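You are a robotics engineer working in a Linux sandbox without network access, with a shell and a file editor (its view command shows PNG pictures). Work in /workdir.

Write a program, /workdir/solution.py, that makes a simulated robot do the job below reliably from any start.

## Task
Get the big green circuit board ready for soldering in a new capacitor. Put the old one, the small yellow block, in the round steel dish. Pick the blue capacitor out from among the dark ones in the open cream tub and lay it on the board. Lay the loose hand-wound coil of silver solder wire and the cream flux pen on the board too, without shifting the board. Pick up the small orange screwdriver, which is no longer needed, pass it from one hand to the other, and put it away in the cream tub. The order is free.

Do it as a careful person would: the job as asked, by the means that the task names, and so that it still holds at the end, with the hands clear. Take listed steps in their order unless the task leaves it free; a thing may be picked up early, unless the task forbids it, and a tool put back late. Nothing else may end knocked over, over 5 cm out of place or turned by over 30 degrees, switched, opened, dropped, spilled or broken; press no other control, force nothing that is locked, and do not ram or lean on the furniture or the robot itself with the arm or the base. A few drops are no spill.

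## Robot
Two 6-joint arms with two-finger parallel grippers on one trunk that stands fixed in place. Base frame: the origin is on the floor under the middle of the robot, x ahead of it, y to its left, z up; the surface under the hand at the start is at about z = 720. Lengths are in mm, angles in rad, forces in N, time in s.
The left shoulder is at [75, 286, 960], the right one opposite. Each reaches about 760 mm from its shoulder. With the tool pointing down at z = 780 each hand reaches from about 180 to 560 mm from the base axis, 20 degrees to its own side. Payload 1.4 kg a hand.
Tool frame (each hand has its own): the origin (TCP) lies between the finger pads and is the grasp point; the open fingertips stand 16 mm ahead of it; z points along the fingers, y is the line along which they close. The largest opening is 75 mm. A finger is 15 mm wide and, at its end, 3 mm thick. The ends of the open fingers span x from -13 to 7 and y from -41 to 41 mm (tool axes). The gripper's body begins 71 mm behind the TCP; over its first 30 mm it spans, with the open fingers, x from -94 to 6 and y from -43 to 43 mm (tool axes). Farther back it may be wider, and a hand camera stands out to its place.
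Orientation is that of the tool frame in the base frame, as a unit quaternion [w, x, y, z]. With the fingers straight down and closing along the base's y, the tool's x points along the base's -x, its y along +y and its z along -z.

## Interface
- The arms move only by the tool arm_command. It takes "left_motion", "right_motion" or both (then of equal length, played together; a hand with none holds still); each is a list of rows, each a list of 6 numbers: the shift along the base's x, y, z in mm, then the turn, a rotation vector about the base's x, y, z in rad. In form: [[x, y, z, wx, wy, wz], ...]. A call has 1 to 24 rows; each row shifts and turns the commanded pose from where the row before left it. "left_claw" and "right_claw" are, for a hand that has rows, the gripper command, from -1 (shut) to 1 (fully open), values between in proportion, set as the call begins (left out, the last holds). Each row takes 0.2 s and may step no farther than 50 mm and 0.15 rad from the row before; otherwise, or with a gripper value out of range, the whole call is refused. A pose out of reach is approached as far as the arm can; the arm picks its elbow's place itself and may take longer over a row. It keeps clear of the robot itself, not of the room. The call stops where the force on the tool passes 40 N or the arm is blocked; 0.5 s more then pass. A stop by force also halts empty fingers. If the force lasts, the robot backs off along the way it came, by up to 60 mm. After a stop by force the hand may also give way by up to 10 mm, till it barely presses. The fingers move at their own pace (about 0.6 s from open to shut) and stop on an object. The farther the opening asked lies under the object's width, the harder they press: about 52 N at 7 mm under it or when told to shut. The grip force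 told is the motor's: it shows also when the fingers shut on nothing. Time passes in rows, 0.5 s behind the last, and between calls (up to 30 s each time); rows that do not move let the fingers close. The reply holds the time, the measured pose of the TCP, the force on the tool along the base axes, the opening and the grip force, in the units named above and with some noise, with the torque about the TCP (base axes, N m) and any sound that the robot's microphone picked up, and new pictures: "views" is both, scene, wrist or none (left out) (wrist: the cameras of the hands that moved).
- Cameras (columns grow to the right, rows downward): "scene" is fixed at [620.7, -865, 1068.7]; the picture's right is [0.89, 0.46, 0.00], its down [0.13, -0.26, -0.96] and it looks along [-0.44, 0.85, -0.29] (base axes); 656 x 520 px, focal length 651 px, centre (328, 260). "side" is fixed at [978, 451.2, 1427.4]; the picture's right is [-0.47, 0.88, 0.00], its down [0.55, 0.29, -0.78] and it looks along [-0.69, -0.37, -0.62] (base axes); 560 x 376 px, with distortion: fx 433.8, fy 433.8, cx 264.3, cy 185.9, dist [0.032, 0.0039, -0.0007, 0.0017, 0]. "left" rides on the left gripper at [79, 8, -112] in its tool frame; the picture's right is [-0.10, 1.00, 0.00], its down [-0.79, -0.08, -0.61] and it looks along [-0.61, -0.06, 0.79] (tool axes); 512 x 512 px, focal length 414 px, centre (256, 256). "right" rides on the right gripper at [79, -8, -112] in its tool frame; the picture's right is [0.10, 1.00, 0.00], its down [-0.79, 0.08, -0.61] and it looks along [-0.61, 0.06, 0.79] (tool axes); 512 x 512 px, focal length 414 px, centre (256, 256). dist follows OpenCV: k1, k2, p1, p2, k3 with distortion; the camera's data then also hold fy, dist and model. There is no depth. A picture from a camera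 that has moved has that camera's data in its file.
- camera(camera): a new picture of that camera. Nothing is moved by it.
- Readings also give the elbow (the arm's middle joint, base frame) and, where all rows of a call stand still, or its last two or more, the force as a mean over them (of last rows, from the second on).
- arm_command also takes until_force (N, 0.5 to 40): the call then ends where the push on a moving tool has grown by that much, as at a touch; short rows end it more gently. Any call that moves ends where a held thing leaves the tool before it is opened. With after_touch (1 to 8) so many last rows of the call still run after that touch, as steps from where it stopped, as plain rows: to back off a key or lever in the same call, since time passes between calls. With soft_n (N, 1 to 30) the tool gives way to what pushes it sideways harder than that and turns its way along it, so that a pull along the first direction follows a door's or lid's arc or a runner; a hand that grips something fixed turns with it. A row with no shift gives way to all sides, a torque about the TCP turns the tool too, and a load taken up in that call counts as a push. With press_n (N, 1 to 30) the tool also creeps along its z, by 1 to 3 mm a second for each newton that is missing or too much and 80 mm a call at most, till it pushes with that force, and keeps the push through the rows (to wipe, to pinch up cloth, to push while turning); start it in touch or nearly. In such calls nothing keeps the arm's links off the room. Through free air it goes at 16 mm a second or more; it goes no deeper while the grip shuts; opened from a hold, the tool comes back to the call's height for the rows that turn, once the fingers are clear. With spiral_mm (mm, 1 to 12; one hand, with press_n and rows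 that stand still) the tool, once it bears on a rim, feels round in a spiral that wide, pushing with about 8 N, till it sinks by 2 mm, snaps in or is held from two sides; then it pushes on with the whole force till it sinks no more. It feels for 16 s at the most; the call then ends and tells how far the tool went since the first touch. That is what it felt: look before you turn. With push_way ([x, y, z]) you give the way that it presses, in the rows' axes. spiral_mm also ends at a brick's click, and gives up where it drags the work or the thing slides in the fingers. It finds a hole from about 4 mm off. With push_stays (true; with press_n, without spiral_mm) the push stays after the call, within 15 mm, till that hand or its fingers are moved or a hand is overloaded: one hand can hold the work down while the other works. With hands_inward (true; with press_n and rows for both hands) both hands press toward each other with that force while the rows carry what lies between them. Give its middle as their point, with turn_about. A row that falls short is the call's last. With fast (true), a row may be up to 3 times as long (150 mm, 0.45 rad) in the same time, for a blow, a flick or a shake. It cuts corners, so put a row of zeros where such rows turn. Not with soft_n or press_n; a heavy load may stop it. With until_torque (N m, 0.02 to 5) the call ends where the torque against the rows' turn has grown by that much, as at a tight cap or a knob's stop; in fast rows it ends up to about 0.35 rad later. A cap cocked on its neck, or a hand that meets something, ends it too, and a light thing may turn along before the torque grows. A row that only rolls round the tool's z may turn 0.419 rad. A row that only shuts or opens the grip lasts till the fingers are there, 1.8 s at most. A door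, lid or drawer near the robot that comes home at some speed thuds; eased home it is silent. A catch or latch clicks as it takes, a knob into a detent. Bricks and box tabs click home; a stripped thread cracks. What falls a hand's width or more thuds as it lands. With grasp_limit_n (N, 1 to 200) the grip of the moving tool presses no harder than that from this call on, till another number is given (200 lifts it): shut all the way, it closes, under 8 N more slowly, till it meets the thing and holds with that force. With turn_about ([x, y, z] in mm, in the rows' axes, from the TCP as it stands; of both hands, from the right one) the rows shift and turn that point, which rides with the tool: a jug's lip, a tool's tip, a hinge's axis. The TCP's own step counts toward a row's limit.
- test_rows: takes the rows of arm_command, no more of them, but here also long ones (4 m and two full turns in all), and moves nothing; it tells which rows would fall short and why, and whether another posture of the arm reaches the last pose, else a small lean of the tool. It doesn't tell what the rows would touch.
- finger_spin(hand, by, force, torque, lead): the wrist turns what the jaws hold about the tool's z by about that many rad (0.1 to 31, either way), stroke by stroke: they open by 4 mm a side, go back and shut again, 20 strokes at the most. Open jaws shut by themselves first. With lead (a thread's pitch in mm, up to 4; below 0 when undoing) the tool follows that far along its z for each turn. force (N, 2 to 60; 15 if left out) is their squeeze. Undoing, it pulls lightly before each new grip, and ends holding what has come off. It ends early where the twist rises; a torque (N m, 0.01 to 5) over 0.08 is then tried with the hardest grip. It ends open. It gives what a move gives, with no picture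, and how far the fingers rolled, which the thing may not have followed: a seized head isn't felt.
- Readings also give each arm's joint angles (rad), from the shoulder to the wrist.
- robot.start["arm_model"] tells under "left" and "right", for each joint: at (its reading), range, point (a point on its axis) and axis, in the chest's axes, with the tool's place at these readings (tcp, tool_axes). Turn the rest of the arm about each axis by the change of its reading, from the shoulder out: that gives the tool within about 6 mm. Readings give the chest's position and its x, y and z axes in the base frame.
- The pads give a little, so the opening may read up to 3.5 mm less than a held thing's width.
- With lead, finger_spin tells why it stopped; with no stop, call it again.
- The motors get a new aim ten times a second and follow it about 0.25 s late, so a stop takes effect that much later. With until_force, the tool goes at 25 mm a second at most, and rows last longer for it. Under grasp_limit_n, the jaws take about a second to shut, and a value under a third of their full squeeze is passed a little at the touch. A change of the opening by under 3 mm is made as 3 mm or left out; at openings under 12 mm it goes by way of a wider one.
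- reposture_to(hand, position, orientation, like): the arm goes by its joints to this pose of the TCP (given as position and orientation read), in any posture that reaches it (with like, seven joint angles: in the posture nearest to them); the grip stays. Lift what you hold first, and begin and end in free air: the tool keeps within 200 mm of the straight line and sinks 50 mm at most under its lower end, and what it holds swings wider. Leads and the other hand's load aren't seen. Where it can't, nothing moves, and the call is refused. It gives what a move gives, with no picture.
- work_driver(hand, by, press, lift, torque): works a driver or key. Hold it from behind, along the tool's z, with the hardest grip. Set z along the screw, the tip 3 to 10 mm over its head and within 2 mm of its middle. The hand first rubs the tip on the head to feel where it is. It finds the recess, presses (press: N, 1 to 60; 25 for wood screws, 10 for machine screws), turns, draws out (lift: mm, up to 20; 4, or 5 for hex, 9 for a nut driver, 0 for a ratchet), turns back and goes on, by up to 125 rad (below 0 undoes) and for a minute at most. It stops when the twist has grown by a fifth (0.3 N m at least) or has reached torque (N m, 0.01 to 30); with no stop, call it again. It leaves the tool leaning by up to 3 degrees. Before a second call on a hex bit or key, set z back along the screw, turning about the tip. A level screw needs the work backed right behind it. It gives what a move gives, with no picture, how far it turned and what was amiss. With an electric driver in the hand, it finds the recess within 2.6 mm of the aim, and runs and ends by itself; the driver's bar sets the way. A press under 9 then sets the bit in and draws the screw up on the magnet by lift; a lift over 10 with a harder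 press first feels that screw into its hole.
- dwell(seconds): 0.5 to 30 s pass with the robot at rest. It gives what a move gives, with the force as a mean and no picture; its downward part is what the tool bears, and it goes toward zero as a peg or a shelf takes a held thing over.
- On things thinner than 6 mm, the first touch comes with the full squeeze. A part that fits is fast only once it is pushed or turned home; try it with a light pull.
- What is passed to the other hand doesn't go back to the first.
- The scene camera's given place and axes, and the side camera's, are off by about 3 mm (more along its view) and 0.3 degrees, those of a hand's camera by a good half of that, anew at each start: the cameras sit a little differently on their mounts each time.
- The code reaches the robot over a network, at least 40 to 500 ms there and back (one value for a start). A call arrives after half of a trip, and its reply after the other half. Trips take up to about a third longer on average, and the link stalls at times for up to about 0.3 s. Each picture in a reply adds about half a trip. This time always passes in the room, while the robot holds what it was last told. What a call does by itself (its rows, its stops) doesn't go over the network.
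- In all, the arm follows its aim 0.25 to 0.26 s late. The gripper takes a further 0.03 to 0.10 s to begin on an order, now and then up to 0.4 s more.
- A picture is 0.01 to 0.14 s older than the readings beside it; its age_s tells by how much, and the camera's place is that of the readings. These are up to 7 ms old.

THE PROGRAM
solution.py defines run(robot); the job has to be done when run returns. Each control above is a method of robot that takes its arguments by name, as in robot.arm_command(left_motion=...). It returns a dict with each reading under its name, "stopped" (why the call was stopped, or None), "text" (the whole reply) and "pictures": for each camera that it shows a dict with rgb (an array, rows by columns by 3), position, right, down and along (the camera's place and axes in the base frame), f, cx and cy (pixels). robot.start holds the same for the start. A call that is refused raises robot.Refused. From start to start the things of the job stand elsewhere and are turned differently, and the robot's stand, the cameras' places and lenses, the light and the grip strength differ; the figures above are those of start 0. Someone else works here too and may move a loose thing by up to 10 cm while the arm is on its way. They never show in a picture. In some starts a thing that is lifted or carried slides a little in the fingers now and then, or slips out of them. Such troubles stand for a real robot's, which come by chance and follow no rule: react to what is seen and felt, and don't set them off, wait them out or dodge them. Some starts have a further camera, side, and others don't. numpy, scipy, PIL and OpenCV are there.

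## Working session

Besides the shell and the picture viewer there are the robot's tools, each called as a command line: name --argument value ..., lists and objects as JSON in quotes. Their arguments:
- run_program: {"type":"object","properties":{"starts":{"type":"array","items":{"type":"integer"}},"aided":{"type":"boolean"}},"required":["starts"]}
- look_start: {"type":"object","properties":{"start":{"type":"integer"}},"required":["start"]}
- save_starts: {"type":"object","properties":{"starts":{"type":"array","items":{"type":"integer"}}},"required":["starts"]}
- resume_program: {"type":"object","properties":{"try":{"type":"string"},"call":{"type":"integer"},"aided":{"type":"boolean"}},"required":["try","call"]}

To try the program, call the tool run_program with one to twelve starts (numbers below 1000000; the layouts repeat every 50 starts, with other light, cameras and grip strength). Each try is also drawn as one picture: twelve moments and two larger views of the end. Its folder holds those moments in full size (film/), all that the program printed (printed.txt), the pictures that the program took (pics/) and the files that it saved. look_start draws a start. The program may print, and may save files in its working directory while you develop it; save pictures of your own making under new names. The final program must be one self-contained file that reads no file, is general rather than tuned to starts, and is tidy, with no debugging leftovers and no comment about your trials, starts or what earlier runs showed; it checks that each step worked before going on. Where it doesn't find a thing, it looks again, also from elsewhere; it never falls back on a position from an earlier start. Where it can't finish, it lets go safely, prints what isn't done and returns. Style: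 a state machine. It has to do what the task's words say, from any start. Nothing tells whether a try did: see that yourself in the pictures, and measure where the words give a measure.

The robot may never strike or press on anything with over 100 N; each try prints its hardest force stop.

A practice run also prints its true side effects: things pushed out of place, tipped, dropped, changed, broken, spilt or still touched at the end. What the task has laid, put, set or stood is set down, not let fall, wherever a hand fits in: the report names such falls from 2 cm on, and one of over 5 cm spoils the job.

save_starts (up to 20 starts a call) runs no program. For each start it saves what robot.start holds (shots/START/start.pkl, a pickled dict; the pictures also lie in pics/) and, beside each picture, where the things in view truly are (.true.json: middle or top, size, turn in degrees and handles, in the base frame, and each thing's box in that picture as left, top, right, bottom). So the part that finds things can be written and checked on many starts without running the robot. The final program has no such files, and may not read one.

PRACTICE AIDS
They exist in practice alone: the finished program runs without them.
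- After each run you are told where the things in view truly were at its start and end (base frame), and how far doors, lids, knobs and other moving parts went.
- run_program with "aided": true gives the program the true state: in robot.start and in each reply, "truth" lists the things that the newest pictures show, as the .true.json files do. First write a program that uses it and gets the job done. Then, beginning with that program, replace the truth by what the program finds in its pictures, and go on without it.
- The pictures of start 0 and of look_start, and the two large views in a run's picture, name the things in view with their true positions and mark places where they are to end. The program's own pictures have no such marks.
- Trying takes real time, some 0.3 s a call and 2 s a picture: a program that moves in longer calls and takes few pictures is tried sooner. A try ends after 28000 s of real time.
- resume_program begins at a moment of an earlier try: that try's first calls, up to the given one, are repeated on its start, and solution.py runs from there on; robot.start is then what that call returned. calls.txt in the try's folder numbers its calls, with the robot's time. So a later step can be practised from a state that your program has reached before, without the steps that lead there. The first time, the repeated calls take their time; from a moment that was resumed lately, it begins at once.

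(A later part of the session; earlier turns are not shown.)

```bash
cd /workdir; cat src/25_see.py
```

```text
# --------------------------------------------------------------------------
# The things, and finding them in pictures
# --------------------------------------------------------------------------

ROUND = np.linspace(0, 2 * np.pi, 24, endpoint=False) + np.pi / 24


def block(size):
    return box_corners(*[(-length / 2, length / 2) for length in size])


def rod(*sections):
    """Points round the x axis, from (x, radius) pairs."""
    return np.array([(x, radius * np.cos(a), radius * np.sin(a))
                     for x, radius in sections for a in ROUND[::2]])


def loop(z, radius, straight=0.0):
    """Points of a level circle, or of a square with round corners."""
    ring = np.column_stack([np.cos(ROUND), np.sin(ROUND)])
    return np.column_stack([radius * ring + straight * np.sign(ring), np.full(len(ring), z)])


class Part(NamedTuple):
    """A convex part of one colour, and at how many points its outline is probed."""
    colour: str
    corners: np.ndarray
    probes: int = 48


class Hold(NamedTuple):
    """A way to grip a thing: where along it, with the hand turned how, over what width."""
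    along: float
    heading: float
    width: float


def holds(along, *widths):
    """Holds from evenly spaced sides, given the widths over half a turn."""
    return tuple(Hold(along, k * np.pi / len(widths), width) for k, width in enumerate(widths * 2))


@dataclass(frozen=True, eq=False)
class Shape:
    """A thing in its own frame."""
    name: str
    parts: tuple
    height: float       # of its origin over what it rests on
    symmetry: float     # the turn after which it looks the same; 0 if it is round
    holds: tuple = ()
    slack: float = 2.0  # how far its outline may lie from the model's
    hole: float = 0.0   # radius of a middle that one sees through

    @property
    def points(self):
        return np.vstack([part.corners for part in self.parts])

    @property
    def radius(self):
        return np.linalg.norm(self.points[:, :2], axis=1).max()

    def turned_like(self, pose, model):
        """Of the poses in which the thing looks the same, the one nearest to the model."""
        angle = model.yaw - pose.yaw
        if self.symmetry:
            angle = self.symmetry * round(angle / self.symmetry)
        return Pose(pose.p, pose.R @ turn(angle * UP))


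OLD_CAPACITOR = Shape("yellow capacitor", (Part("yellow", block((30, 20, 14))),),
                      height=7, symmetry=np.pi, holds=holds(0, 20, 30))
NEW_CAPACITOR = Shape("blue capacitor", (Part("blue", block((44, 36, 18))),),
                      height=9, symmetry=np.pi, holds=holds(0, 36, 44))
COIL = Shape("coil of solder", (Part("pale", loop(0, 23)),),
             height=6, symmetry=0, holds=holds(0, *[47] * 12), slack=3.5, hole=13)
PEN = Shape("flux pen", (Part("cream", rod((-57.5, 10.5), (-20, 9))),
                         Part("tan", rod((-20, 6.5), (3, 6.5)), probes=24),
                         Part("grey", rod((3, 5.5), (57.5, 5.5)))),
            height=8, symmetry=2 * np.pi, holds=holds(-38, 19) + holds(-2, 13) + holds(34, 12))
SCREWDRIVER = Shape("screwdriver",
                    (Part("orange", rod((-65.5, 4.5), (-62, 6.3), (-8, 6.3), (9, 4.5))),
                     Part("pale", rod((9, 1.5), (65.5, 1.2)), probes=18)),
                    height=6.3, symmetry=2 * np.pi, holds=holds(-50, 12) + holds(-14, 12))
DISH = Shape("steel dish", (Part("pale", loop(0, 44.5)),), height=38, symmetry=0, slack=2.5)
TUB = Shape("tub", (Part("pale", np.vstack([loop(0, 31, 59), loop(-5, 31, 59), loop(-69, 20, 57)])),),
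            height=69.5, symmetry=np.pi / 2, slack=3.0)
BOARD = Shape("circuit board", (Part("green", block((177, 348, 0))),),
              height=24.5, symmetry=np.pi, slack=3.0)

BLOCKS = (OLD_CAPACITOR, NEW_CAPACITOR)
RODS = (PEN, SCREWDRIVER)
GOALS = (BOARD, TUB, DISH)


class Sighting(NamedTuple):
    pose: Pose
    agreement: float    # the share of the outline in sight that the pictures bear out
    amount: float       # how many outlines' worth they bear out

    @property
    def strength(self):
        return self.agreement * self.amount


def freedom(shift, rise, tilt, spin):
    """Likely motions of a thing, as columns of shift and turn."""
    return np.diag([shift, shift, rise, tilt, tilt, spin]).astype(float)


def outline(view, corners, count):
    """Points along the outline of a convex part, their pixels and the outward normals."""
    pixels = view.project(corners)
    ring = cv2.convexHull(pixels.astype(np.float32), returnPoints=False)[:, 0]
    ring = np.r_[ring, ring[0]]
    sides = np.diff(pixels[ring], axis=0)
    run = np.r_[0, np.cumsum(np.linalg.norm(np.diff(corners[ring], axis=0), axis=1))]
    stations = (np.arange(count) + 0.5) / count * run[-1]
    points = np.column_stack([np.interp(stations, run, c) for c in corners[ring].T])
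    side = sides[np.searchsorted(run, stations).clip(1, len(sides)) - 1] + 1e-9
    return points, view.project(points), unit(np.column_stack([side[:, 1], -side[:, 0]]))


def edges(view, part, pose, reach):
    """Looks across a part's outline for where its colour ends.  For each outline point in
    sight: the point, the normal, how far out the edge is (px; NaN if none) and px per mm."""
    points, pixels, normals = outline(view, pose.place(part.corners), part.probes)
    scale = view.focal[0] / np.maximum(view.pose.local(points)[:, 2], 30)
    half, window = 12, 6 if reach < 5 else 4
    stride = np.maximum(reach * scale, 4) / half
    ticks = np.arange(-half - window, half + window) + 0.5
    probes = (pixels[:, None] + (stride[:, None] * ticks + 0.7)[..., None] * normals[:, None])
    probes = probes.astype(np.float32)

    def windows(image, how):
        sums = np.pad(cv2.remap(image, probes, None, how), ((0, 0), (1, 0))).cumsum(1, float)
        means = (sums[:, window:] - sums[:, :-window]) / window
        return means[:, :-window], means[:, window:]

    inside, outside = windows(view.colour(part.colour), cv2.INTER_LINEAR)
    clear = np.minimum(*windows(view.free, cv2.INTER_NEAREST)) > 0.99
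    contrast = (inside - outside) * clear
    places = np.arange(-half, half + 1)
    best = np.argmax(contrast * (1 - 0.3 * np.abs(places) / half), axis=1)
    offsets = np.where(contrast[np.arange(len(best)), best] > 0.3, places[best] * stride, np.nan)
    seen = clear[:, half]
    return points[seen], normals[seen], offsets[seen], scale[seen]


def fit(shape, views, guess, motions):
    """Move a guessed pose till the thing's outline lies on the edges in the pictures."""
    views = [view for view in views if view.shows(guess.place(shape.points)).any()]
    top = shape.points[:, 2].max()
    amounts = np.zeros(motions.shape[1])
    pose = guess

    def trust(points):
        """Low edges count less, since they often lie in shadow."""
        return np.interp(pose.local(points)[:, 2], (-shape.height, top), (0.2, 1))

    for reach in (12, 12, 8, 5, 4, 3):
        normal, pull = np.eye(len(amounts)), -amounts
        for view, part in itertools.product(views, shape.parts):
            points, normals, offsets, scale = edges(view, part, pose, reach)
            ways = motions[:3].T[:, None] + np.cross(motions[3:].T[:, None], points - pose.p)
            slopes = np.sum((view.project(points + 0.01 * ways) - view.project(points))
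                            * normals, axis=2) / 0.01
            doubt = 1 + (2.5 * offsets / np.maximum(reach * scale, 4)) ** 2
            weight = np.nan_to_num(0.2 * trust(points) / doubt)
            normal = normal + (slopes * weight) @ slopes.T
            pull = pull + slopes @ (weight * np.nan_to_num(offsets))
        amounts = amounts + np.linalg.solve(normal, pull)
        pose = Pose(guess.p + motions[:3] @ amounts, turn(motions[3:] @ amounts) @ guess.R)

    agreeing = in_sight = count = 0.0
    for view, part in itertools.product(views, shape.parts):
        points, _, offsets, scale = edges(view, part, pose, 2 * shape.slack)
        close = np.abs(offsets) <= np.maximum(shape.slack * scale, 1.5)
        agreeing += trust(points) @ (close * scale)
        in_sight += trust(points) @ scale
        count += close.sum()
    return Sighting(pose, agreeing / max(in_sight, 1e-6),
                    count / sum(part.probes for part in shape.parts))


def footprints(shape, yaw, step):
    """For each part a kernel that answers to its colour inside it and to none around it."""
    rim = 6 + shape.radius / 12
    middle = int((shape.radius + rim + 4) / step) + 1
    masks = []
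    for part in shape.parts:
        cells = (part.corners @ turn(yaw * UP).T)[:, 1::-1] / step + middle
        masks.append(np.zeros((2 * middle + 1,) * 2, np.uint8))
        cv2.fillConvexPoly(masks[-1], cv2.convexHull(np.round(cells * 8).astype(np.int32)), 1,
                           shift=3)
    gaps = np.array([ndimage.distance_transform_edt(1 - mask) * step for mask in masks])
    hole = np.hypot(*(np.indices(masks[0].shape) - middle)) * step < shape.hole
    kernels = []
    for mask, gap in zip(masks, gaps):
        inside = (mask > 0) & ~hole
        around = [(gap <= gaps.min(axis=0)) & (gap > 3) & (gap < 3 + rim)] + [hole] * hole.any().item()
        kernel = inside / inside.sum() - np.mean([area / area.sum() for area in around], axis=0)
        kernels.append(kernel.astype(np.float32))
    return kernels


def guesses(shape, views, area, surface, count=5):
    """Likely poses, with their scores, of a thing in an area (x from, to; y from, to).
    `surface` is a function that gives the height of what it would lie on."""
    patch = Patch(*area, TABLE_Z, 2.0 if shape.radius < 80 else 4.0)
    grid = patch.points()
    grid[..., 2] = surface(grid) + shape.height
    maps = np.zeros((len(shape.parts),) + grid.shape[:2], np.float32)
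    doubt = 0.02    # the weight of the average, which fills in what no view shows
    total = np.full(grid.shape[:2], doubt, np.float32)
    for view in views:
        pixels = view.project(grid).astype(np.float32)
        line = view.pose.p - grid
        sharpness = view.focal[0] * np.maximum(line[..., 2], 0) / np.sum(line ** 2, axis=-1)
        weight = cv2.remap(view.free, pixels, None, cv2.INTER_NEAREST) * sharpness
        total += weight
        for layer, part in zip(maps, shape.parts):
            layer += weight * cv2.remap(view.colour(part.colour), pixels, None, cv2.INTER_LINEAR)
    maps = [(layer + doubt * float(layer.sum() / total.sum())) / total for layer in maps]
    yaws = np.arange(0, shape.symmetry or 0.01, min(0.4, 6 * patch.step / shape.radius))
    scores = np.array([np.mean([cv2.filter2D(layer, -1, kernel) for layer, kernel
                                in zip(maps, footprints(shape, yaw, patch.step))], axis=0)
                       for yaw in yaws])
    best = scores.max(axis=0)
    peaks = np.argwhere((best == ndimage.maximum_filter(best, 15)) & (best > 0.08))
    peaks = sorted(map(tuple, peaks), key=lambda cell: -best[cell])[:count]
    return [(flat_pose(*grid[cell], yaws[scores[:, cell[0], cell[1]].argmax()] + twist), best[cell])
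            for cell in peaks for twist in ((0, np.pi / 2) if shape in BLOCKS else (0,))]
```

```bash
cd /workdir; cat src/30_body.py src/35_bench.py
```

```text
# --------------------------------------------------------------------------
# Moving the robot, in true poses
# --------------------------------------------------------------------------

class Setback(Exception):
    """A step has not worked; the message says what was seen or felt."""


def way(start, end):
    """The shift and the turn from one pose to another."""
    return np.r_[end.p - start.p, turn_vector(end.R @ start.R.T)]


def moved(pose, step):
    return Pose(pose.p + step[:3], turn(step[3:]) @ pose.R)


class Body:
    """Commands the arms and keeps their latest readings."""

    MAX_ROWS = 24
    ROW_TURN = 0.13

    def __init__(self, robot):
        self.robot = robot
        self.reply = robot.start
        self.arms = {hand: Arm(hand, robot.start) for hand in HANDS}
        self.command = {hand: self.arms[hand].reading(self.reply)[1] for hand in HANDS}
        self.fixed_cameras = [camera for camera in robot.start["pictures"] if camera not in HANDS]
        self.camera_errors = {}

    def pose(self, hand):
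        joints, read = self.arms[hand].reading(self.reply)
        return self.arms[hand].correction(joints) @ read

    def opening(self, hand):
        return self.reply[f"{hand}_gripper_width"]

    def view_of(self, camera, picture):
        view = View(picture, self.arms.get(camera), self.reply)
        if camera in self.fixed_cameras:
            view.play = self.camera_errors.setdefault(camera, view.play)
            view.update()
        for hand in HANDS:
            if hand != camera:
                view.hide(self.pose(hand), self.opening(hand))
        return view

    def look(self, *cameras):
        return [self.view_of(camera, self.robot.camera(camera=camera)["pictures"][camera])
                for camera in cameras]

    def rows_for(self, steps, stride):
        steps = np.reshape(steps, (-1, 2, 3))
        return int(np.max(np.linalg.norm(steps, axis=2) / [stride, self.ROW_TURN])) + 1

    def follow(self, paths, stride, **options):
        """Lead the commanded poses through waypoints, till something stops them."""
        rows = []
        for poses in zip(*paths.values()):
            steps = np.array([way(self.command[hand], pose) for hand, pose in zip(paths, poses)])
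            count = self.rows_for(steps, stride)
            rows += [steps / count] * count
            self.command.update(zip(paths, poses))
        for part in np.array_split(rows, -(-len(rows) // self.MAX_ROWS)):
            motions = {f"{hand}_motion": part[:, k].tolist() for k, hand in enumerate(paths)}
            self.reply = self.robot.arm_command(**motions, **options)
            if self.reply["stopped"]:
                break
        for hand in paths:
            read = self.arms[hand].reading(self.reply)[1]
            if self.hindered() or self.rows_for(way(read, self.command[hand]), 30) > 1:
                self.command[hand] = read

    def hindered(self):
        return self.reply["stopped"] or "out of reach" in self.reply["text"]

    def swing(self, goals, loads):
        """Take hands to poses by turning their joints evenly.  `loads` gives the points, in the
        tool frame, of what a hand holds; on the way they keep high up and ahead of the trunk."""
        ends = {hand: np.array([self.arms[hand].reading(self.reply)[0],
                                self.arms[hand].solve([goal])[0][0]])
                for hand, goal in goals.items()}
        count = 3 + int(max(np.abs(end - start).max() for start, end in ends.values()) / 0.16)
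        shares = np.linspace(0, 1, count + 1)
        shares -= 0.07 * np.sin(2 * np.pi * shares)
        blend = np.column_stack([1 - shares, shares])
        paths = {}
        for hand, joints in ends.items():
            places, axes = self.arms[hand].chain(blend @ joints)[:2]
            points = np.vstack([hand_points(self.opening(hand)), loads.get(hand, np.zeros(3))])
            rear, _, low = np.min(axes @ points.T, axis=2).T
            lowest = blend @ (places[:, 2] + low)[[0, -1]]
            hump = np.maximum(CLEAR_Z - lowest, 0) * ramp(blend.min(axis=1), 0, 0.1)
            places[:, 2] = lowest + hump - low
            places[:, 0] = np.maximum(places[:, 0], TRUNK_FRONT + 10 - rear)
            paths[hand] = list(map(Pose, places, axes))[1:]
        self.follow(paths, 32.0)

    def steer(self, hand, goal, stride=12.0, **options):
        """Move a hand to a pose in a straight line.  The command first takes up the joints'
        friction, and a part of what the hand ends up missing is made good in the next moves."""
        joints, read = self.arms[hand].reading(self.reply)
        step = way(self.pose(hand), goal)
        trail = self.arms[hand].trail(joints, step)
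        self.follow({hand: [moved(read, trail), moved(read, trail + step)]}, stride, **options)
        if not self.hindered():
            self.command[hand] = moved(self.command[hand], 0.3 * way(goal, self.pose(hand)))

    def creep(self, hand, goal, force=20.0):
        """Steer slowly, ready to stop at a push.  Returns the shift that is still lacking."""
        self.steer(hand, goal, stride=5.0, until_force=force)
        return goal.p - self.pose(hand).p

    def set_opening(self, hand, opening):
        """Move the fingers; a stop by force halts them, so the order is then repeated."""
        claw = float(np.clip(2 * opening / FULL_OPENING - 1, -1, 1))
        for _ in range(3):
            self.follow({hand: [self.command[hand]] * 2}, 1.0, **{f"{hand}_claw": claw})
            if not self.reply["stopped"]:
                break


# --------------------------------------------------------------------------
# The bench: where things are and how much room they leave
# --------------------------------------------------------------------------

def corner_gap(beyond):
    """Signed distances from a square corner, given the distances beyond its faces."""
    return np.linalg.norm(np.maximum(beyond, 0), axis=-1) + np.minimum(beyond.max(axis=-1), 0)


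def box_gap(points, half):
    """Signed distances from a box that is centred on the origin."""
    return corner_gap(np.abs(points) - half)


def area_around(point, reach):
    return np.repeat(point[:2], 2) + reach * np.array([-1, 1, -1, 1])


class Wall(NamedTuple):
    """The wall of a vessel, in the frame of its rim: a square with round corners."""
    straight: float
    rim_radius: float
    floor_radius: float
    depth: float
    thickness: float

    def beyond(self, points):
        radius = np.interp(points[..., 2], (-self.depth, 0), (self.floor_radius, self.rim_radius))
        return box_gap(points[..., :2], self.straight) - radius

    def gap(self, points, within):
        """Signed distances from the wall for points that come down within it or outside it."""
        across = -self.beyond(points) if within else self.beyond(points * [1, 1, 0])
        return corner_gap(np.stack([across - self.thickness / 2, points[..., 2]], axis=-1))

    def mouth(self):
        return loop(0, self.rim_radius - self.thickness, self.straight)

    def hull(self):
        return np.vstack([loop(0, self.rim_radius + self.thickness, self.straight),
                          loop(-self.depth, self.floor_radius + self.thickness, self.straight)])


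WALLS = {TUB: Wall(57, 29, 18.5, 66.5, 5), DISH: Wall(0, 43, 37, 34, 3)}
SOLDER_JOINTS = 3.0     # how far they stand out from the board's face
WORK_AREA = (130, 720, -680, 680)
BOARD_HALF = BOARD.points.max(axis=0)[:2]
TUB_FLOOR = Patch(-80, 81, -80, 81, -56, 2.0)


class Bench:
    def __init__(self):
        self.poses = {}
        self.level = TABLE_Z
        self.clutter = self.heaps = np.zeros(TUB_FLOOR.points().shape[:2])
        self.first_views = []   # of the bench before anything was moved
        self.first_poses = {}

    def inset(self, goal, points):
        """How far points lie inside the outline of the board or of a vessel."""
        local = self.poses[goal].local(points) * [1, 1, 0]
        return -(WALLS[goal].beyond(local) if goal in WALLS else box_gap(local[..., :2], BOARD_HALF))

    def floor(self, goal):
        """The frame of the face on which the board, a vessel or (None) the table bears things."""
        if goal is None:
            return flat_pose(0, 0, self.level)
        pose = self.poses[goal]
        return Pose(pose.place((-WALLS[goal].depth if goal in WALLS else SOLDER_JOINTS) * UP), pose.R)

    def support(self, point):
        """The board or vessel under a point, if any."""
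        return next((goal for goal in GOALS if goal in self.poses and self.inset(goal, point) > 0),
                    None)

    def bears(self, goal, thing):
        pose = self.poses[thing]
        overhang = -self.inset(goal, pose.place(thing.points)).min()
        return self.support(pose.p) is goal and (goal in WALLS or overhang < 15)

    def ground(self, points):
        """The height of the face under each point."""
        heights = np.full(points.shape[:-1], self.level)
        for goal in self.poses.keys() & GOALS:
            floor = self.floor(goal)
            plane = points[..., 2] - floor.local(points)[..., 2] / floor.R[2, 2]
            heights = np.where(self.inset(goal, points) > 0, plane, heights)
        return heights

    def room(self, points, thing, support):
        """The distance from each point to whatever is in the way of a thing on its support."""
        gaps = [np.full(points.shape[:-1], np.inf)]
        for shape in self.poses.keys() - {thing} - ({support} & {BOARD}):
            local = self.poses[shape].local(points)
            if shape in WALLS:
                gaps.append(WALLS[shape].gap(local, shape is support))
            elif shape is BOARD:
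                gaps.append(box_gap(local + 25 * UP, np.r_[BOARD_HALF, 25]))
            else:
                gaps.append(box_gap(local, np.maximum(shape.points.max(axis=0), shape.height)))
        return np.min(gaps, axis=0)

    def filled(self, views, rise):
        """Where in a layer of the tub all views show something dark or printed, from 0 to 1.
        The blue capacitor, which is taken out, counts only as lying on something."""
        tub, layer = self.poses[TUB], TUB_FLOOR.points() + rise * UP
        points = tub.place(layer)
        seen = np.full(layer.shape[:2], 0.05)
        covered = 0.5 * seen
        for view in views:
            eye = tub.local(view.pose.p)
            at_rim = layer + (eye - layer) * layer[..., 2:] / (layer[..., 2:] - eye[2])
            visible = view.shows(points) & (WALLS[TUB].beyond(at_rim) < -6)
            if visible.mean() > 0.3:
                plain = 1.0 + view.sample(view.rgb[..., 1], points)
                shade = ndimage.grey_opening(plain, 3)
                dark = ramp(shade / np.percentile(shade[visible], 70), 0.7, 0.5)
                printed = ndimage.grey_dilation(ramp(plain / shade, 1.25, 1.45) * visible, 9)
                blue = ndimage.grey_dilation(view.sample(view.colour("blue"), points), 9) > 0.5
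                weight = visible * (300 / np.linalg.norm(eye)) ** 2
                seen += weight
                covered += weight * np.where(blue, rise == 0, np.maximum(dark, printed))
        return ramp(ndimage.grey_closing(covered / seen, 5), 0.5, 0.9)

    def map_clutter(self, views):
        """Note where the tub's floor is covered, and with a wide margin where things are heaped."""
        low, high = self.filled(views, 0), self.filled(views, 24)
        self.clutter = ndimage.gaussian_filter(low, 2) ** 2
        self.heaps = ndimage.gaussian_filter(np.minimum(low, high), 9, mode="constant") ** 3

    def read_tub_map(self, values, points):
        cells = (self.poses[TUB].local(points)[..., :2] - TUB_FLOOR.x0) / TUB_FLOOR.step
        return ndimage.map_coordinates(values, np.moveaxis(cells, -1, 0), order=1, mode="nearest")

    def snags(self, hands):
        """For hands in the tub, given as points: how far they meet clutter, and heaps."""
        heights = self.floor(TUB).local(hands)[..., 2]
        clutter = self.read_tub_map(self.clutter, hands) * ramp(heights, 18, 10)
        heaps = self.read_tub_map(self.heaps, hands) * ramp(heights, 60, 45)
        return np.column_stack([clutter.max(axis=1), heaps.max(axis=1)])

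    def resting(self, shape, pose):
        """The pose with the tilt of the board or the dish, if the thing lies there."""
        support = None if shape in GOALS else self.support(pose.p)
        if support is None:
            return pose
        face = self.poses[support]
        return Pose(pose.p, face.R @ turn((pose.yaw - face.yaw) * UP))

    def screened(self, views, shape, support):
        """The views as far as the vessels' walls let them show a thing on that support."""
        views = [copy.copy(view) for view in views]
        for view, vessel in itertools.product(views, WALLS.keys() & self.poses.keys() - {shape}):
            wall, pose = WALLS[vessel], self.poses[vessel]
            if vessel is support:
                view.free = view.free & view.cover(pose.place(wall.mouth()), 0)
            elif support not in WALLS:
                view.free = view.free & ~view.cover(pose.place(wall.hull()), 2)
        return views

    def sight(self, shape, views, guess, motions):
        support = None if shape in GOALS else self.support(guess.p)
        return fit(shape, self.screened(views, shape, support), self.resting(shape, guess), motions)

    def stands(self, goal, views):
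        """Tells whether the pictures agree that the board or a vessel has kept its place."""
        sighting = self.sight(goal, views, self.poses[goal], freedom(6, 1, 0, 0.05))
        return sighting.agreement > 0.3 and np.linalg.norm(sighting.pose.p - self.poses[goal].p) < 10

    def confirm(self, shape, views, rise=1.0):
        """Tells whether the pictures show a thing near where it is believed, and notes where."""
        pose = self.poses[shape]
        motions = freedom(6, rise, 0, 0.15)
        others = guesses(shape, self.screened(views, shape, self.support(pose.p)),
                         area_around(pose.p, shape.radius + 40),
                         lambda _: pose.p[2] - shape.height, count=1)
        sighting = self.sight(shape, views, pose, motions)
        rival = max([sighting] + [self.sight(shape, views, guess, motions) for guess, _ in others],
                    key=lambda rival: rival.strength)
        if rival.strength > 1.5 * sighting.strength:
            sighting = rival
        seen = sighting.agreement > 0.4 and sighting.amount > 0.25
        if seen:
            self.poses[shape] = shape.turned_like(sighting.pose, pose)
        return seen

    def candidates(self, shape, views):
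        if shape in GOALS:
            yield from guesses(shape, views, WORK_AREA, lambda _: self.level)
            return
        yield from guesses(shape, self.screened(views, shape, None), WORK_AREA, self.ground)
        for vessel, heap in ((DISH, 0), (TUB, 0), (TUB, 20)):
            if vessel in self.poses:
                middle = self.floor(vessel).p
                yield from guesses(shape, self.screened(views, shape, vessel),
                                   area_around(middle, vessel.radius),
                                   lambda _: middle[2] + heap, count=2)

    def is_look_alike(self, shape, sighting):
        """Tells whether the same was already there while the thing itself lay elsewhere."""
        if shape not in self.first_poses:
            return False
        before = self.sight(shape, self.first_views, sighting.pose, freedom(4, 4, 0, 0.1))
        return (before.agreement > 0.75 * sighting.agreement and before.amount > 0.8
                and np.linalg.norm(before.pose.p - self.first_poses[shape].p) > 2 * shape.radius)

    def search(self, shape, views):
        """Tells whether the pictures show a thing anywhere, and notes where."""
        found = []
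        for guess, score in self.candidates(shape, views):
            rise = 15 if shape not in GOALS and self.support(guess.p) is TUB else 4
            motions = freedom(20, rise, 0.1 * (shape in (BOARD, DISH)), 0.5)
            sighting = self.sight(shape, views, guess, motions)
            if sighting.agreement > 0.4 and sighting.amount > 0.6:
                found.append((score * sighting.agreement, sighting, motions))
        for _, sighting, motions in sorted(found, key=lambda entry: -entry[0]):
            if not self.is_look_alike(shape, sighting):
                pose = self.sight(shape, views, sighting.pose, motions).pose
                self.poses[shape] = shape.turned_like(pose, self.poses.get(shape, pose))
                return True
        return False

    def take_stock(self):
        """Find everything in the first pictures.  Tells whether nothing is missing."""
        self.poses, self.first_poses = {}, {}
        found = [self.search(shape, self.first_views) for shape in GOALS + BLOCKS + RODS + (COIL,)]
        self.first_poses = dict(self.poses)
        self.level = np.median([pose.p[2] - shape.height for shape, pose in self.poses.items()
                                if shape in (TUB, BOARD, OLD_CAPACITOR) + RODS] or [TABLE_Z])
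        if TUB in self.poses:
            self.map_clutter(self.first_views)
        return all(found)
```

```bash
cd /workdir; cat src/40_plan.py
```

```text
# --------------------------------------------------------------------------
# Planning: how to take a thing, where to pass it over and where to lay it
# --------------------------------------------------------------------------

PITCHES = np.array([-20, -10, 0, 10, 20, 25, 30, 35, 40]) * DEG
SLIMMEST_PITCH = 20 * DEG
BLUNT_PITCH = 31 * DEG  # at which the fingers' backs do not overhang what lies beyond a thing
CLUTTER_X = 450.0       # beyond which the bench is crowded
IN_SIGHT = np.array([-18, 0, 155])  # the point that a hand's camera sees best, in the tool frame
GRASP_PLAYS = (24, 15, 9)   # how much wider than a thing the fingers open to take it
RELEASE_PLAY = 9.0      # and to let go of it
RELEASE_GAP = 3.0       # left under a thing, so that the hand does not press on its support
TAKING_OPENING = 42.0
CROSSING = 110 * DEG    # between the hands when they pass a thing over
PASSING_COST = 3.0      # of passing over a thing that need not be


@dataclass(eq=False)
class Errand:
    thing: Shape
    goal: Shape
    station: float = 0.0    # its place on the board, to the left of the middle
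    pass_over: bool = False
    taker: str = None       # the hand that it has been passed to
    setbacks: int = 0
    laid: bool = False      # set down by the hand, as opposed to fallen
    done: bool = False      # and seen there


class Contact(NamedTuple):
    """A hand at a thing, to take it or to let it go."""
    cost: float
    hand: str
    hold: Hold
    thing: Pose
    tool: Pose
    opening: float
    passing: bool = False   # whether the thing is to go on to the other hand

    @property
    def grip(self):
        """The tool's pose in the thing's frame."""
        return self.thing.inverse() @ self.tool


def other(hand):
    return HANDS[1 - HANDS.index(hand)]


def cheapest(options, count=1):
    return sorted((option for option in options if option[0] < np.inf),
                  key=lambda option: option[0])[:count]


def dearer(contacts, costs):
    """The contacts with costs added, cheapest first."""
    return cheapest([c._replace(cost=c.cost + cost) for c, cost in zip(contacts, costs)], None)


def crowding(gap, wanted):
    """The cost of a gap that is narrower than wanted."""
    return np.where(gap > 0, 4 * ramp(gap, wanted, 0) ** 2, np.inf)


def hold_cost(hold):
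    return hold.width / 40 + (hold.along / 30) ** 2


def grip_at(hold, pitch, depth):
    """The tool in a thing's frame, with the thing's middle `depth` short of the fingertips."""
    axes = hand_axes(hold.heading, pitch)
    return Pose([hold.along, 0, 0] - axes @ [-0.35 * depth, 0, FINGERTIP - depth], axes)


def lowest_point(tool, opening):
    tips = tool.place(box_corners((-FINGER_FRONT, FINGER_FRONT),
                                  (-opening / 2 - 3, opening / 2 + 3), (FINGERTIP,)))
    return tips[tips[:, 2].argmin()]


class Planner:
    def __init__(self, arms, bench):
        self.arms = arms
        self.bench = bench
        self.shunned = []   # tool poses at which a step has failed

    def strain(self, hand, tools):
        """The cost of poses for an arm: little, unless a joint is near its end."""
        arm = self.arms[hand]
        joints, reached = arm.solve(tools)
        margin = np.minimum(joints - arm.limits[0], arm.limits[1] - joints)
        return np.where(reached, np.sum(ramp(margin, 0.4, 0) ** 2, axis=1), np.inf)

    def distrust(self, tools):
        """The cost of tool poses that are like those at which a step has failed."""
        costs = np.zeros(len(tools))
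        for failed in self.shunned:
            apart = np.array([way(failed, tool) for tool in tools]) / np.repeat([20, 0.3], 3)
            costs += 3 * np.exp(-np.sum(apart ** 2, axis=1))
        return costs

    def lookouts(self, hand, point):
        """Poses from which a hand's camera sees a place, from up to three sides."""
        arm, poses = self.arms[hand], []
        for side in (0, -50, 50):
            options = []
            for pitch in (0, -12, 12, -25, 22, 32):
                axes = hand_axes(arm.bearing(point) + side * DEG, pitch * DEG)
                options.append(Pose(np.r_[point[:2], self.bench.level + 15] - axes @ IN_SIGHT, axes))
            clear = [pose.place(hand_points(FULL_OPENING))[:, 0].min() > TRUNK_FRONT - 15
                     for pose in options]
            poses += list(itertools.compress(options, arm.solve(options)[1] & clear))[:1]
        return poses

    def rate(self, contacts, thing, support, room=14, snag_costs=(4, 40)):
        """Contacts of one hand, cheapest first, with the cost of room and reach added."""
        if not contacts:
            return []
        shapes = {opening: hand_points(opening) for opening in {c.opening for c in contacts}}
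        points = np.array([c.tool.place(shapes[c.opening]) for c in contacts])
        gaps = self.bench.room(points, thing, support).min(axis=1)
        costs = (2.5 * crowding(gaps + 5, room + 5)
                 + 2.5 * crowding(points[..., 0].min(axis=1) - TRUNK_FRONT + 6, 25))
        if support is TUB:
            costs += self.bench.snags(points) @ snag_costs
        contacts = dearer(contacts, costs + self.distrust([c.tool for c in contacts]))
        for z in (TRAVEL_Z, None):
            if contacts:
                tools = [c.tool.at_height(z) if z else c.tool for c in contacts]
                contacts = dearer(contacts, self.strain(contacts[0].hand, tools) / 2)
        return contacts

    def grasps(self, thing, hand):
        pose = self.bench.poses[thing]
        tips = pose.p[2] - thing.height + (3 if thing in BLOCKS else 0)
        leans = np.array([0, -8, 8, -15, 15] if thing in RODS else [0]) * DEG
        best_pitch, facing = (BLUNT_PITCH, 4) if pose.p[0] > CLUTTER_X else (SLIMMEST_PITCH, 0.3)
        contacts = []
        for hold, pitch, lean, play in itertools.product(thing.holds, PITCHES, leans, GRASP_PLAYS):
            frame, opening = pose.rolled(lean), hold.width + play
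            heights = [lowest_point(frame @ grip_at(hold, pitch, depth), opening)[2]
                       for depth in (30, -10)]
            tool = frame @ grip_at(hold, pitch, np.interp(tips, heights, (30, -10)))
            cost = (((pitch - best_pitch) / 0.35) ** 2 + (lean / 0.1) ** 2 + hold_cost(hold)
                    + ((GRASP_PLAYS[0] - play) / 6.7) ** 2 + facing * (1 - tool.R[1, 1]))
            contacts.append(Contact(cost, hand, hold, frame, tool, opening))
        return self.rate(contacts, thing, self.bench.support(pose.p))

    def rests_on_board(self, errand):
        board = self.bench.poses[BOARD]
        wanted = errand.station * np.sign(board.R[1, 1])
        uphill = np.arctan2(board.R[2, 1], board.R[2, 0])
        yaws = uphill + np.arange(0, 360, 15) * DEG
        for yaw, x, y in itertools.product(yaws, range(-45, 46, 15), range(-135, 136, 15)):
            rest = flat_pose(x, y, errand.thing.height, yaw)
            edge = -box_gap(rest.place(errand.thing.points)[:, :2], BOARD_HALF).max()
            cost = (x / 40) ** 2 + ((y - wanted) / 50) ** 2 + crowding(edge, 20)
            if errand.thing in RODS:
                cost += 8 * np.sin(yaw - uphill) ** 2
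            yield cost, yaw, rest

    def rests_in_vessel(self, errand):
        wall, floor = WALLS[errand.goal], self.bench.floor(errand.goal)
        span = np.arange(-wall.straight - 9, wall.straight + 10, 3)
        places = box_corners(span, span, (errand.thing.height,))
        axis = np.outer(np.linspace(-1, 1, 14), [errand.thing.radius, 0, 0])
        for yaw in np.arange(0, 360, 5 if errand.goal is TUB else 15) * DEG:
            axes = turn(yaw * UP)
            points = places[:, None] + errand.thing.points @ axes.T - wall.depth * UP
            gaps = -wall.beyond(points).max(axis=1) - wall.thickness / 2
            if errand.goal is TUB:
                line = floor.place(places[:, None] + axis @ axes.T)
                clutter = self.bench.read_tub_map(self.bench.clutter, line)
                heaps = self.bench.read_tub_map(self.bench.heaps, line)
                costs = crowding(gaps + 1, 8) / 2 + 20 * clutter.mean(axis=1) + 60 * heaps.max(axis=1)
            else:
                costs = crowding(gaps, 20)
            yield from ((cost, yaw, Pose(place, axes)) for cost, place in zip(costs, places))

    @staticmethod
    def rests_on_table(errand):
        for yaw, x, y in itertools.product(ROUND, range(280, 401, 30), range(-540, 541, 30)):
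            cost = ((x - 330) / 100) ** 2 + ((abs(y) - 380) / 150) ** 2
            yield cost, yaw, flat_pose(x, y, errand.thing.height, yaw)

    def rests(self, errand):
        """Poses in which the thing would be where it belongs: a few for each turn, with costs."""
        floor, points = self.bench.floor(errand.goal), errand.thing.points
        options = {BOARD: self.rests_on_board,
                   None: self.rests_on_table}.get(errand.goal, self.rests_in_vessel)(errand)
        rests = []
        for _, group in itertools.groupby(options, key=lambda option: option[1]):
            group = [(cost, floor @ rest) for cost, _, rest in group if cost < np.inf]
            if group:
                gaps = self.bench.room(np.array([rest.place(points) for _, rest in group]),
                                       errand.thing, errand.goal).min(axis=1)
                rests += cheapest([(cost + crowding(gap, 20), rest)
                                   for (cost, rest), gap in zip(group, gaps)],
                                  6 if errand.goal is TUB else 40)
        return cheapest(rests, 200 if errand.thing in RODS else 400)

    def set_downs(self, errand, rests, held):
        """The ways to lay a held thing down, cheapest first."""
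        leans = np.array([0, -10, 10, -20, 20, -30, 30] if errand.thing in RODS else [0]) * DEG
        opening, contacts = held.hold.width + RELEASE_PLAY, []
        for lean in leans:
            roll = flat_pose(0, 0, 0).rolled(lean)
            grip = roll @ held.grip
            fall = RELEASE_GAP - min(lowest_point(grip, opening)[2] + errand.thing.height, 0)
            extra = (lean / 0.5) ** 2 + (fall / (10 if errand.goal is TUB else 4)) ** 2
            for cost, rest in rests:
                rest = rest.shifted(fall * UP)
                contacts.append(Contact(cost + extra, held.hand, held.hold, rest @ roll, rest @ grip,
                                        opening))
        if errand.goal is TUB:
            return self.rate(contacts, errand.thing, TUB, room=8, snag_costs=(1, 900))
        return self.rate(contacts, errand.thing, errand.goal)

    def best_with_set_down(self, errand, rests, contacts):
        """Of ways to take a thing, the one that costs least together with laying it down."""
        best = []
        for contact in cheapest(contacts, None):
            if not rests or best and contact.cost + rests[0][0] > best[0].cost - 0.8:
                break
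            best = cheapest(best + [contact._replace(cost=contact.cost + set_down.cost)
                                    for set_down in self.set_downs(errand, rests, contact)[:1]])
        return best

    def best_with_passing(self, errand, rests, grasps):
        """Of ways to take a rod, the one that costs least together with the other hand's part."""
        firsts = {(grasp.hand, grasp.hold): grasp for grasp in reversed(cheapest(grasps, None))}
        return cheapest(grasp._replace(cost=grasp.cost + PASSING_COST + taking.cost, passing=True)
                        for grasp in cheapest(firsts.values(), 6)
                        for taking in self.taking(errand, rests, grasp))

    def grasp(self, errand):
        """How to take the thing.  Once it has been passed over, it stays with the second hand."""
        grasps = [grasp for hand in HANDS for grasp in self.grasps(errand.thing, hand)]
        rests, best = self.rests(errand), []
        if errand.taker or not errand.pass_over:
            best = self.best_with_set_down(errand, rests, [grasp for grasp in grasps
                                                           if errand.taker in (None, grasp.hand)])
        settled = best and (errand.taker or best[0].cost < 2 * PASSING_COST)
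        if errand.thing in RODS and not settled:
            best = cheapest(best + self.best_with_passing(errand, rests, grasps))
        if not best:
            raise Setback("no hand can take it and bring it to its place")
        return best[0]

    def set_down(self, errand, held):
        options = self.set_downs(errand, self.rests(errand), held)
        if not options:
            raise Setback("its place is out of reach")
        return options[0]

    def taking(self, errand, rests, given):
        """How the other hand had best take a rod over, as a list of one or none."""
        return self.best_with_set_down(errand, rests, [
            Contact(((pitch - SLIMMEST_PITCH) / 0.25) ** 2 + hold_cost(hold), other(given.hand),
                    hold, flat_pose(0, 0, 0), grip_at(hold, pitch, 10), TAKING_OPENING)
            for hold in errand.thing.holds for pitch in np.array([10, 20, 30]) * DEG
            if hold.along != given.hold.along and hold.heading == given.hold.heading])

    def meeting(self, errand, held):
        """The giver's pose and the taker's contact for passing a rod over, best over bare table."""
        takings = self.taking(errand, self.rests(errand), held)
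        if not takings:
            raise Setback("the other hand cannot bring it to its place")
        taking = takings[0]
        side = (1 if held.hand == "right" else -1) * np.cos(held.hold.heading)
        choices = itertools.product(range(340, 461, 30), range(-320, 321, 40),
                                    np.array([-15, 0, 15]) * DEG, np.array([45, 55, 65]) * DEG)
        sites = [flat_pose(x, y, TRAVEL_Z + 14, held.hold.heading + yaw).rolled(side * lean)
                 for x, y, yaw, lean in choices]
        turned = [site.rolled(-side * CROSSING) for site in sites]
        offers = [site @ held.grip for site in sites]
        tools = [site @ taking.grip for site in turned]
        below = np.array([site.at_height(self.bench.level).p for site in sites])
        costs = (self.strain(held.hand, offers) + self.strain(taking.hand, tools)
                 + self.distrust(tools)
                 + 3 * ramp(self.bench.room(below, errand.thing, None), 60, 0)
                 + [np.sum(((site.p[:2] - (400, 0)) / 200) ** 2) + site.R[1, 0] ** 2
                    + (abs(site.R[2, 1]) - np.sin(CROSSING / 2)) ** 2 for site in sites])
        best = np.argmin(costs)
        if costs[best] == np.inf:
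            raise Setback("the hands cannot meet")
        return offers[best], taking._replace(thing=turned[best], tool=tools[best])
```

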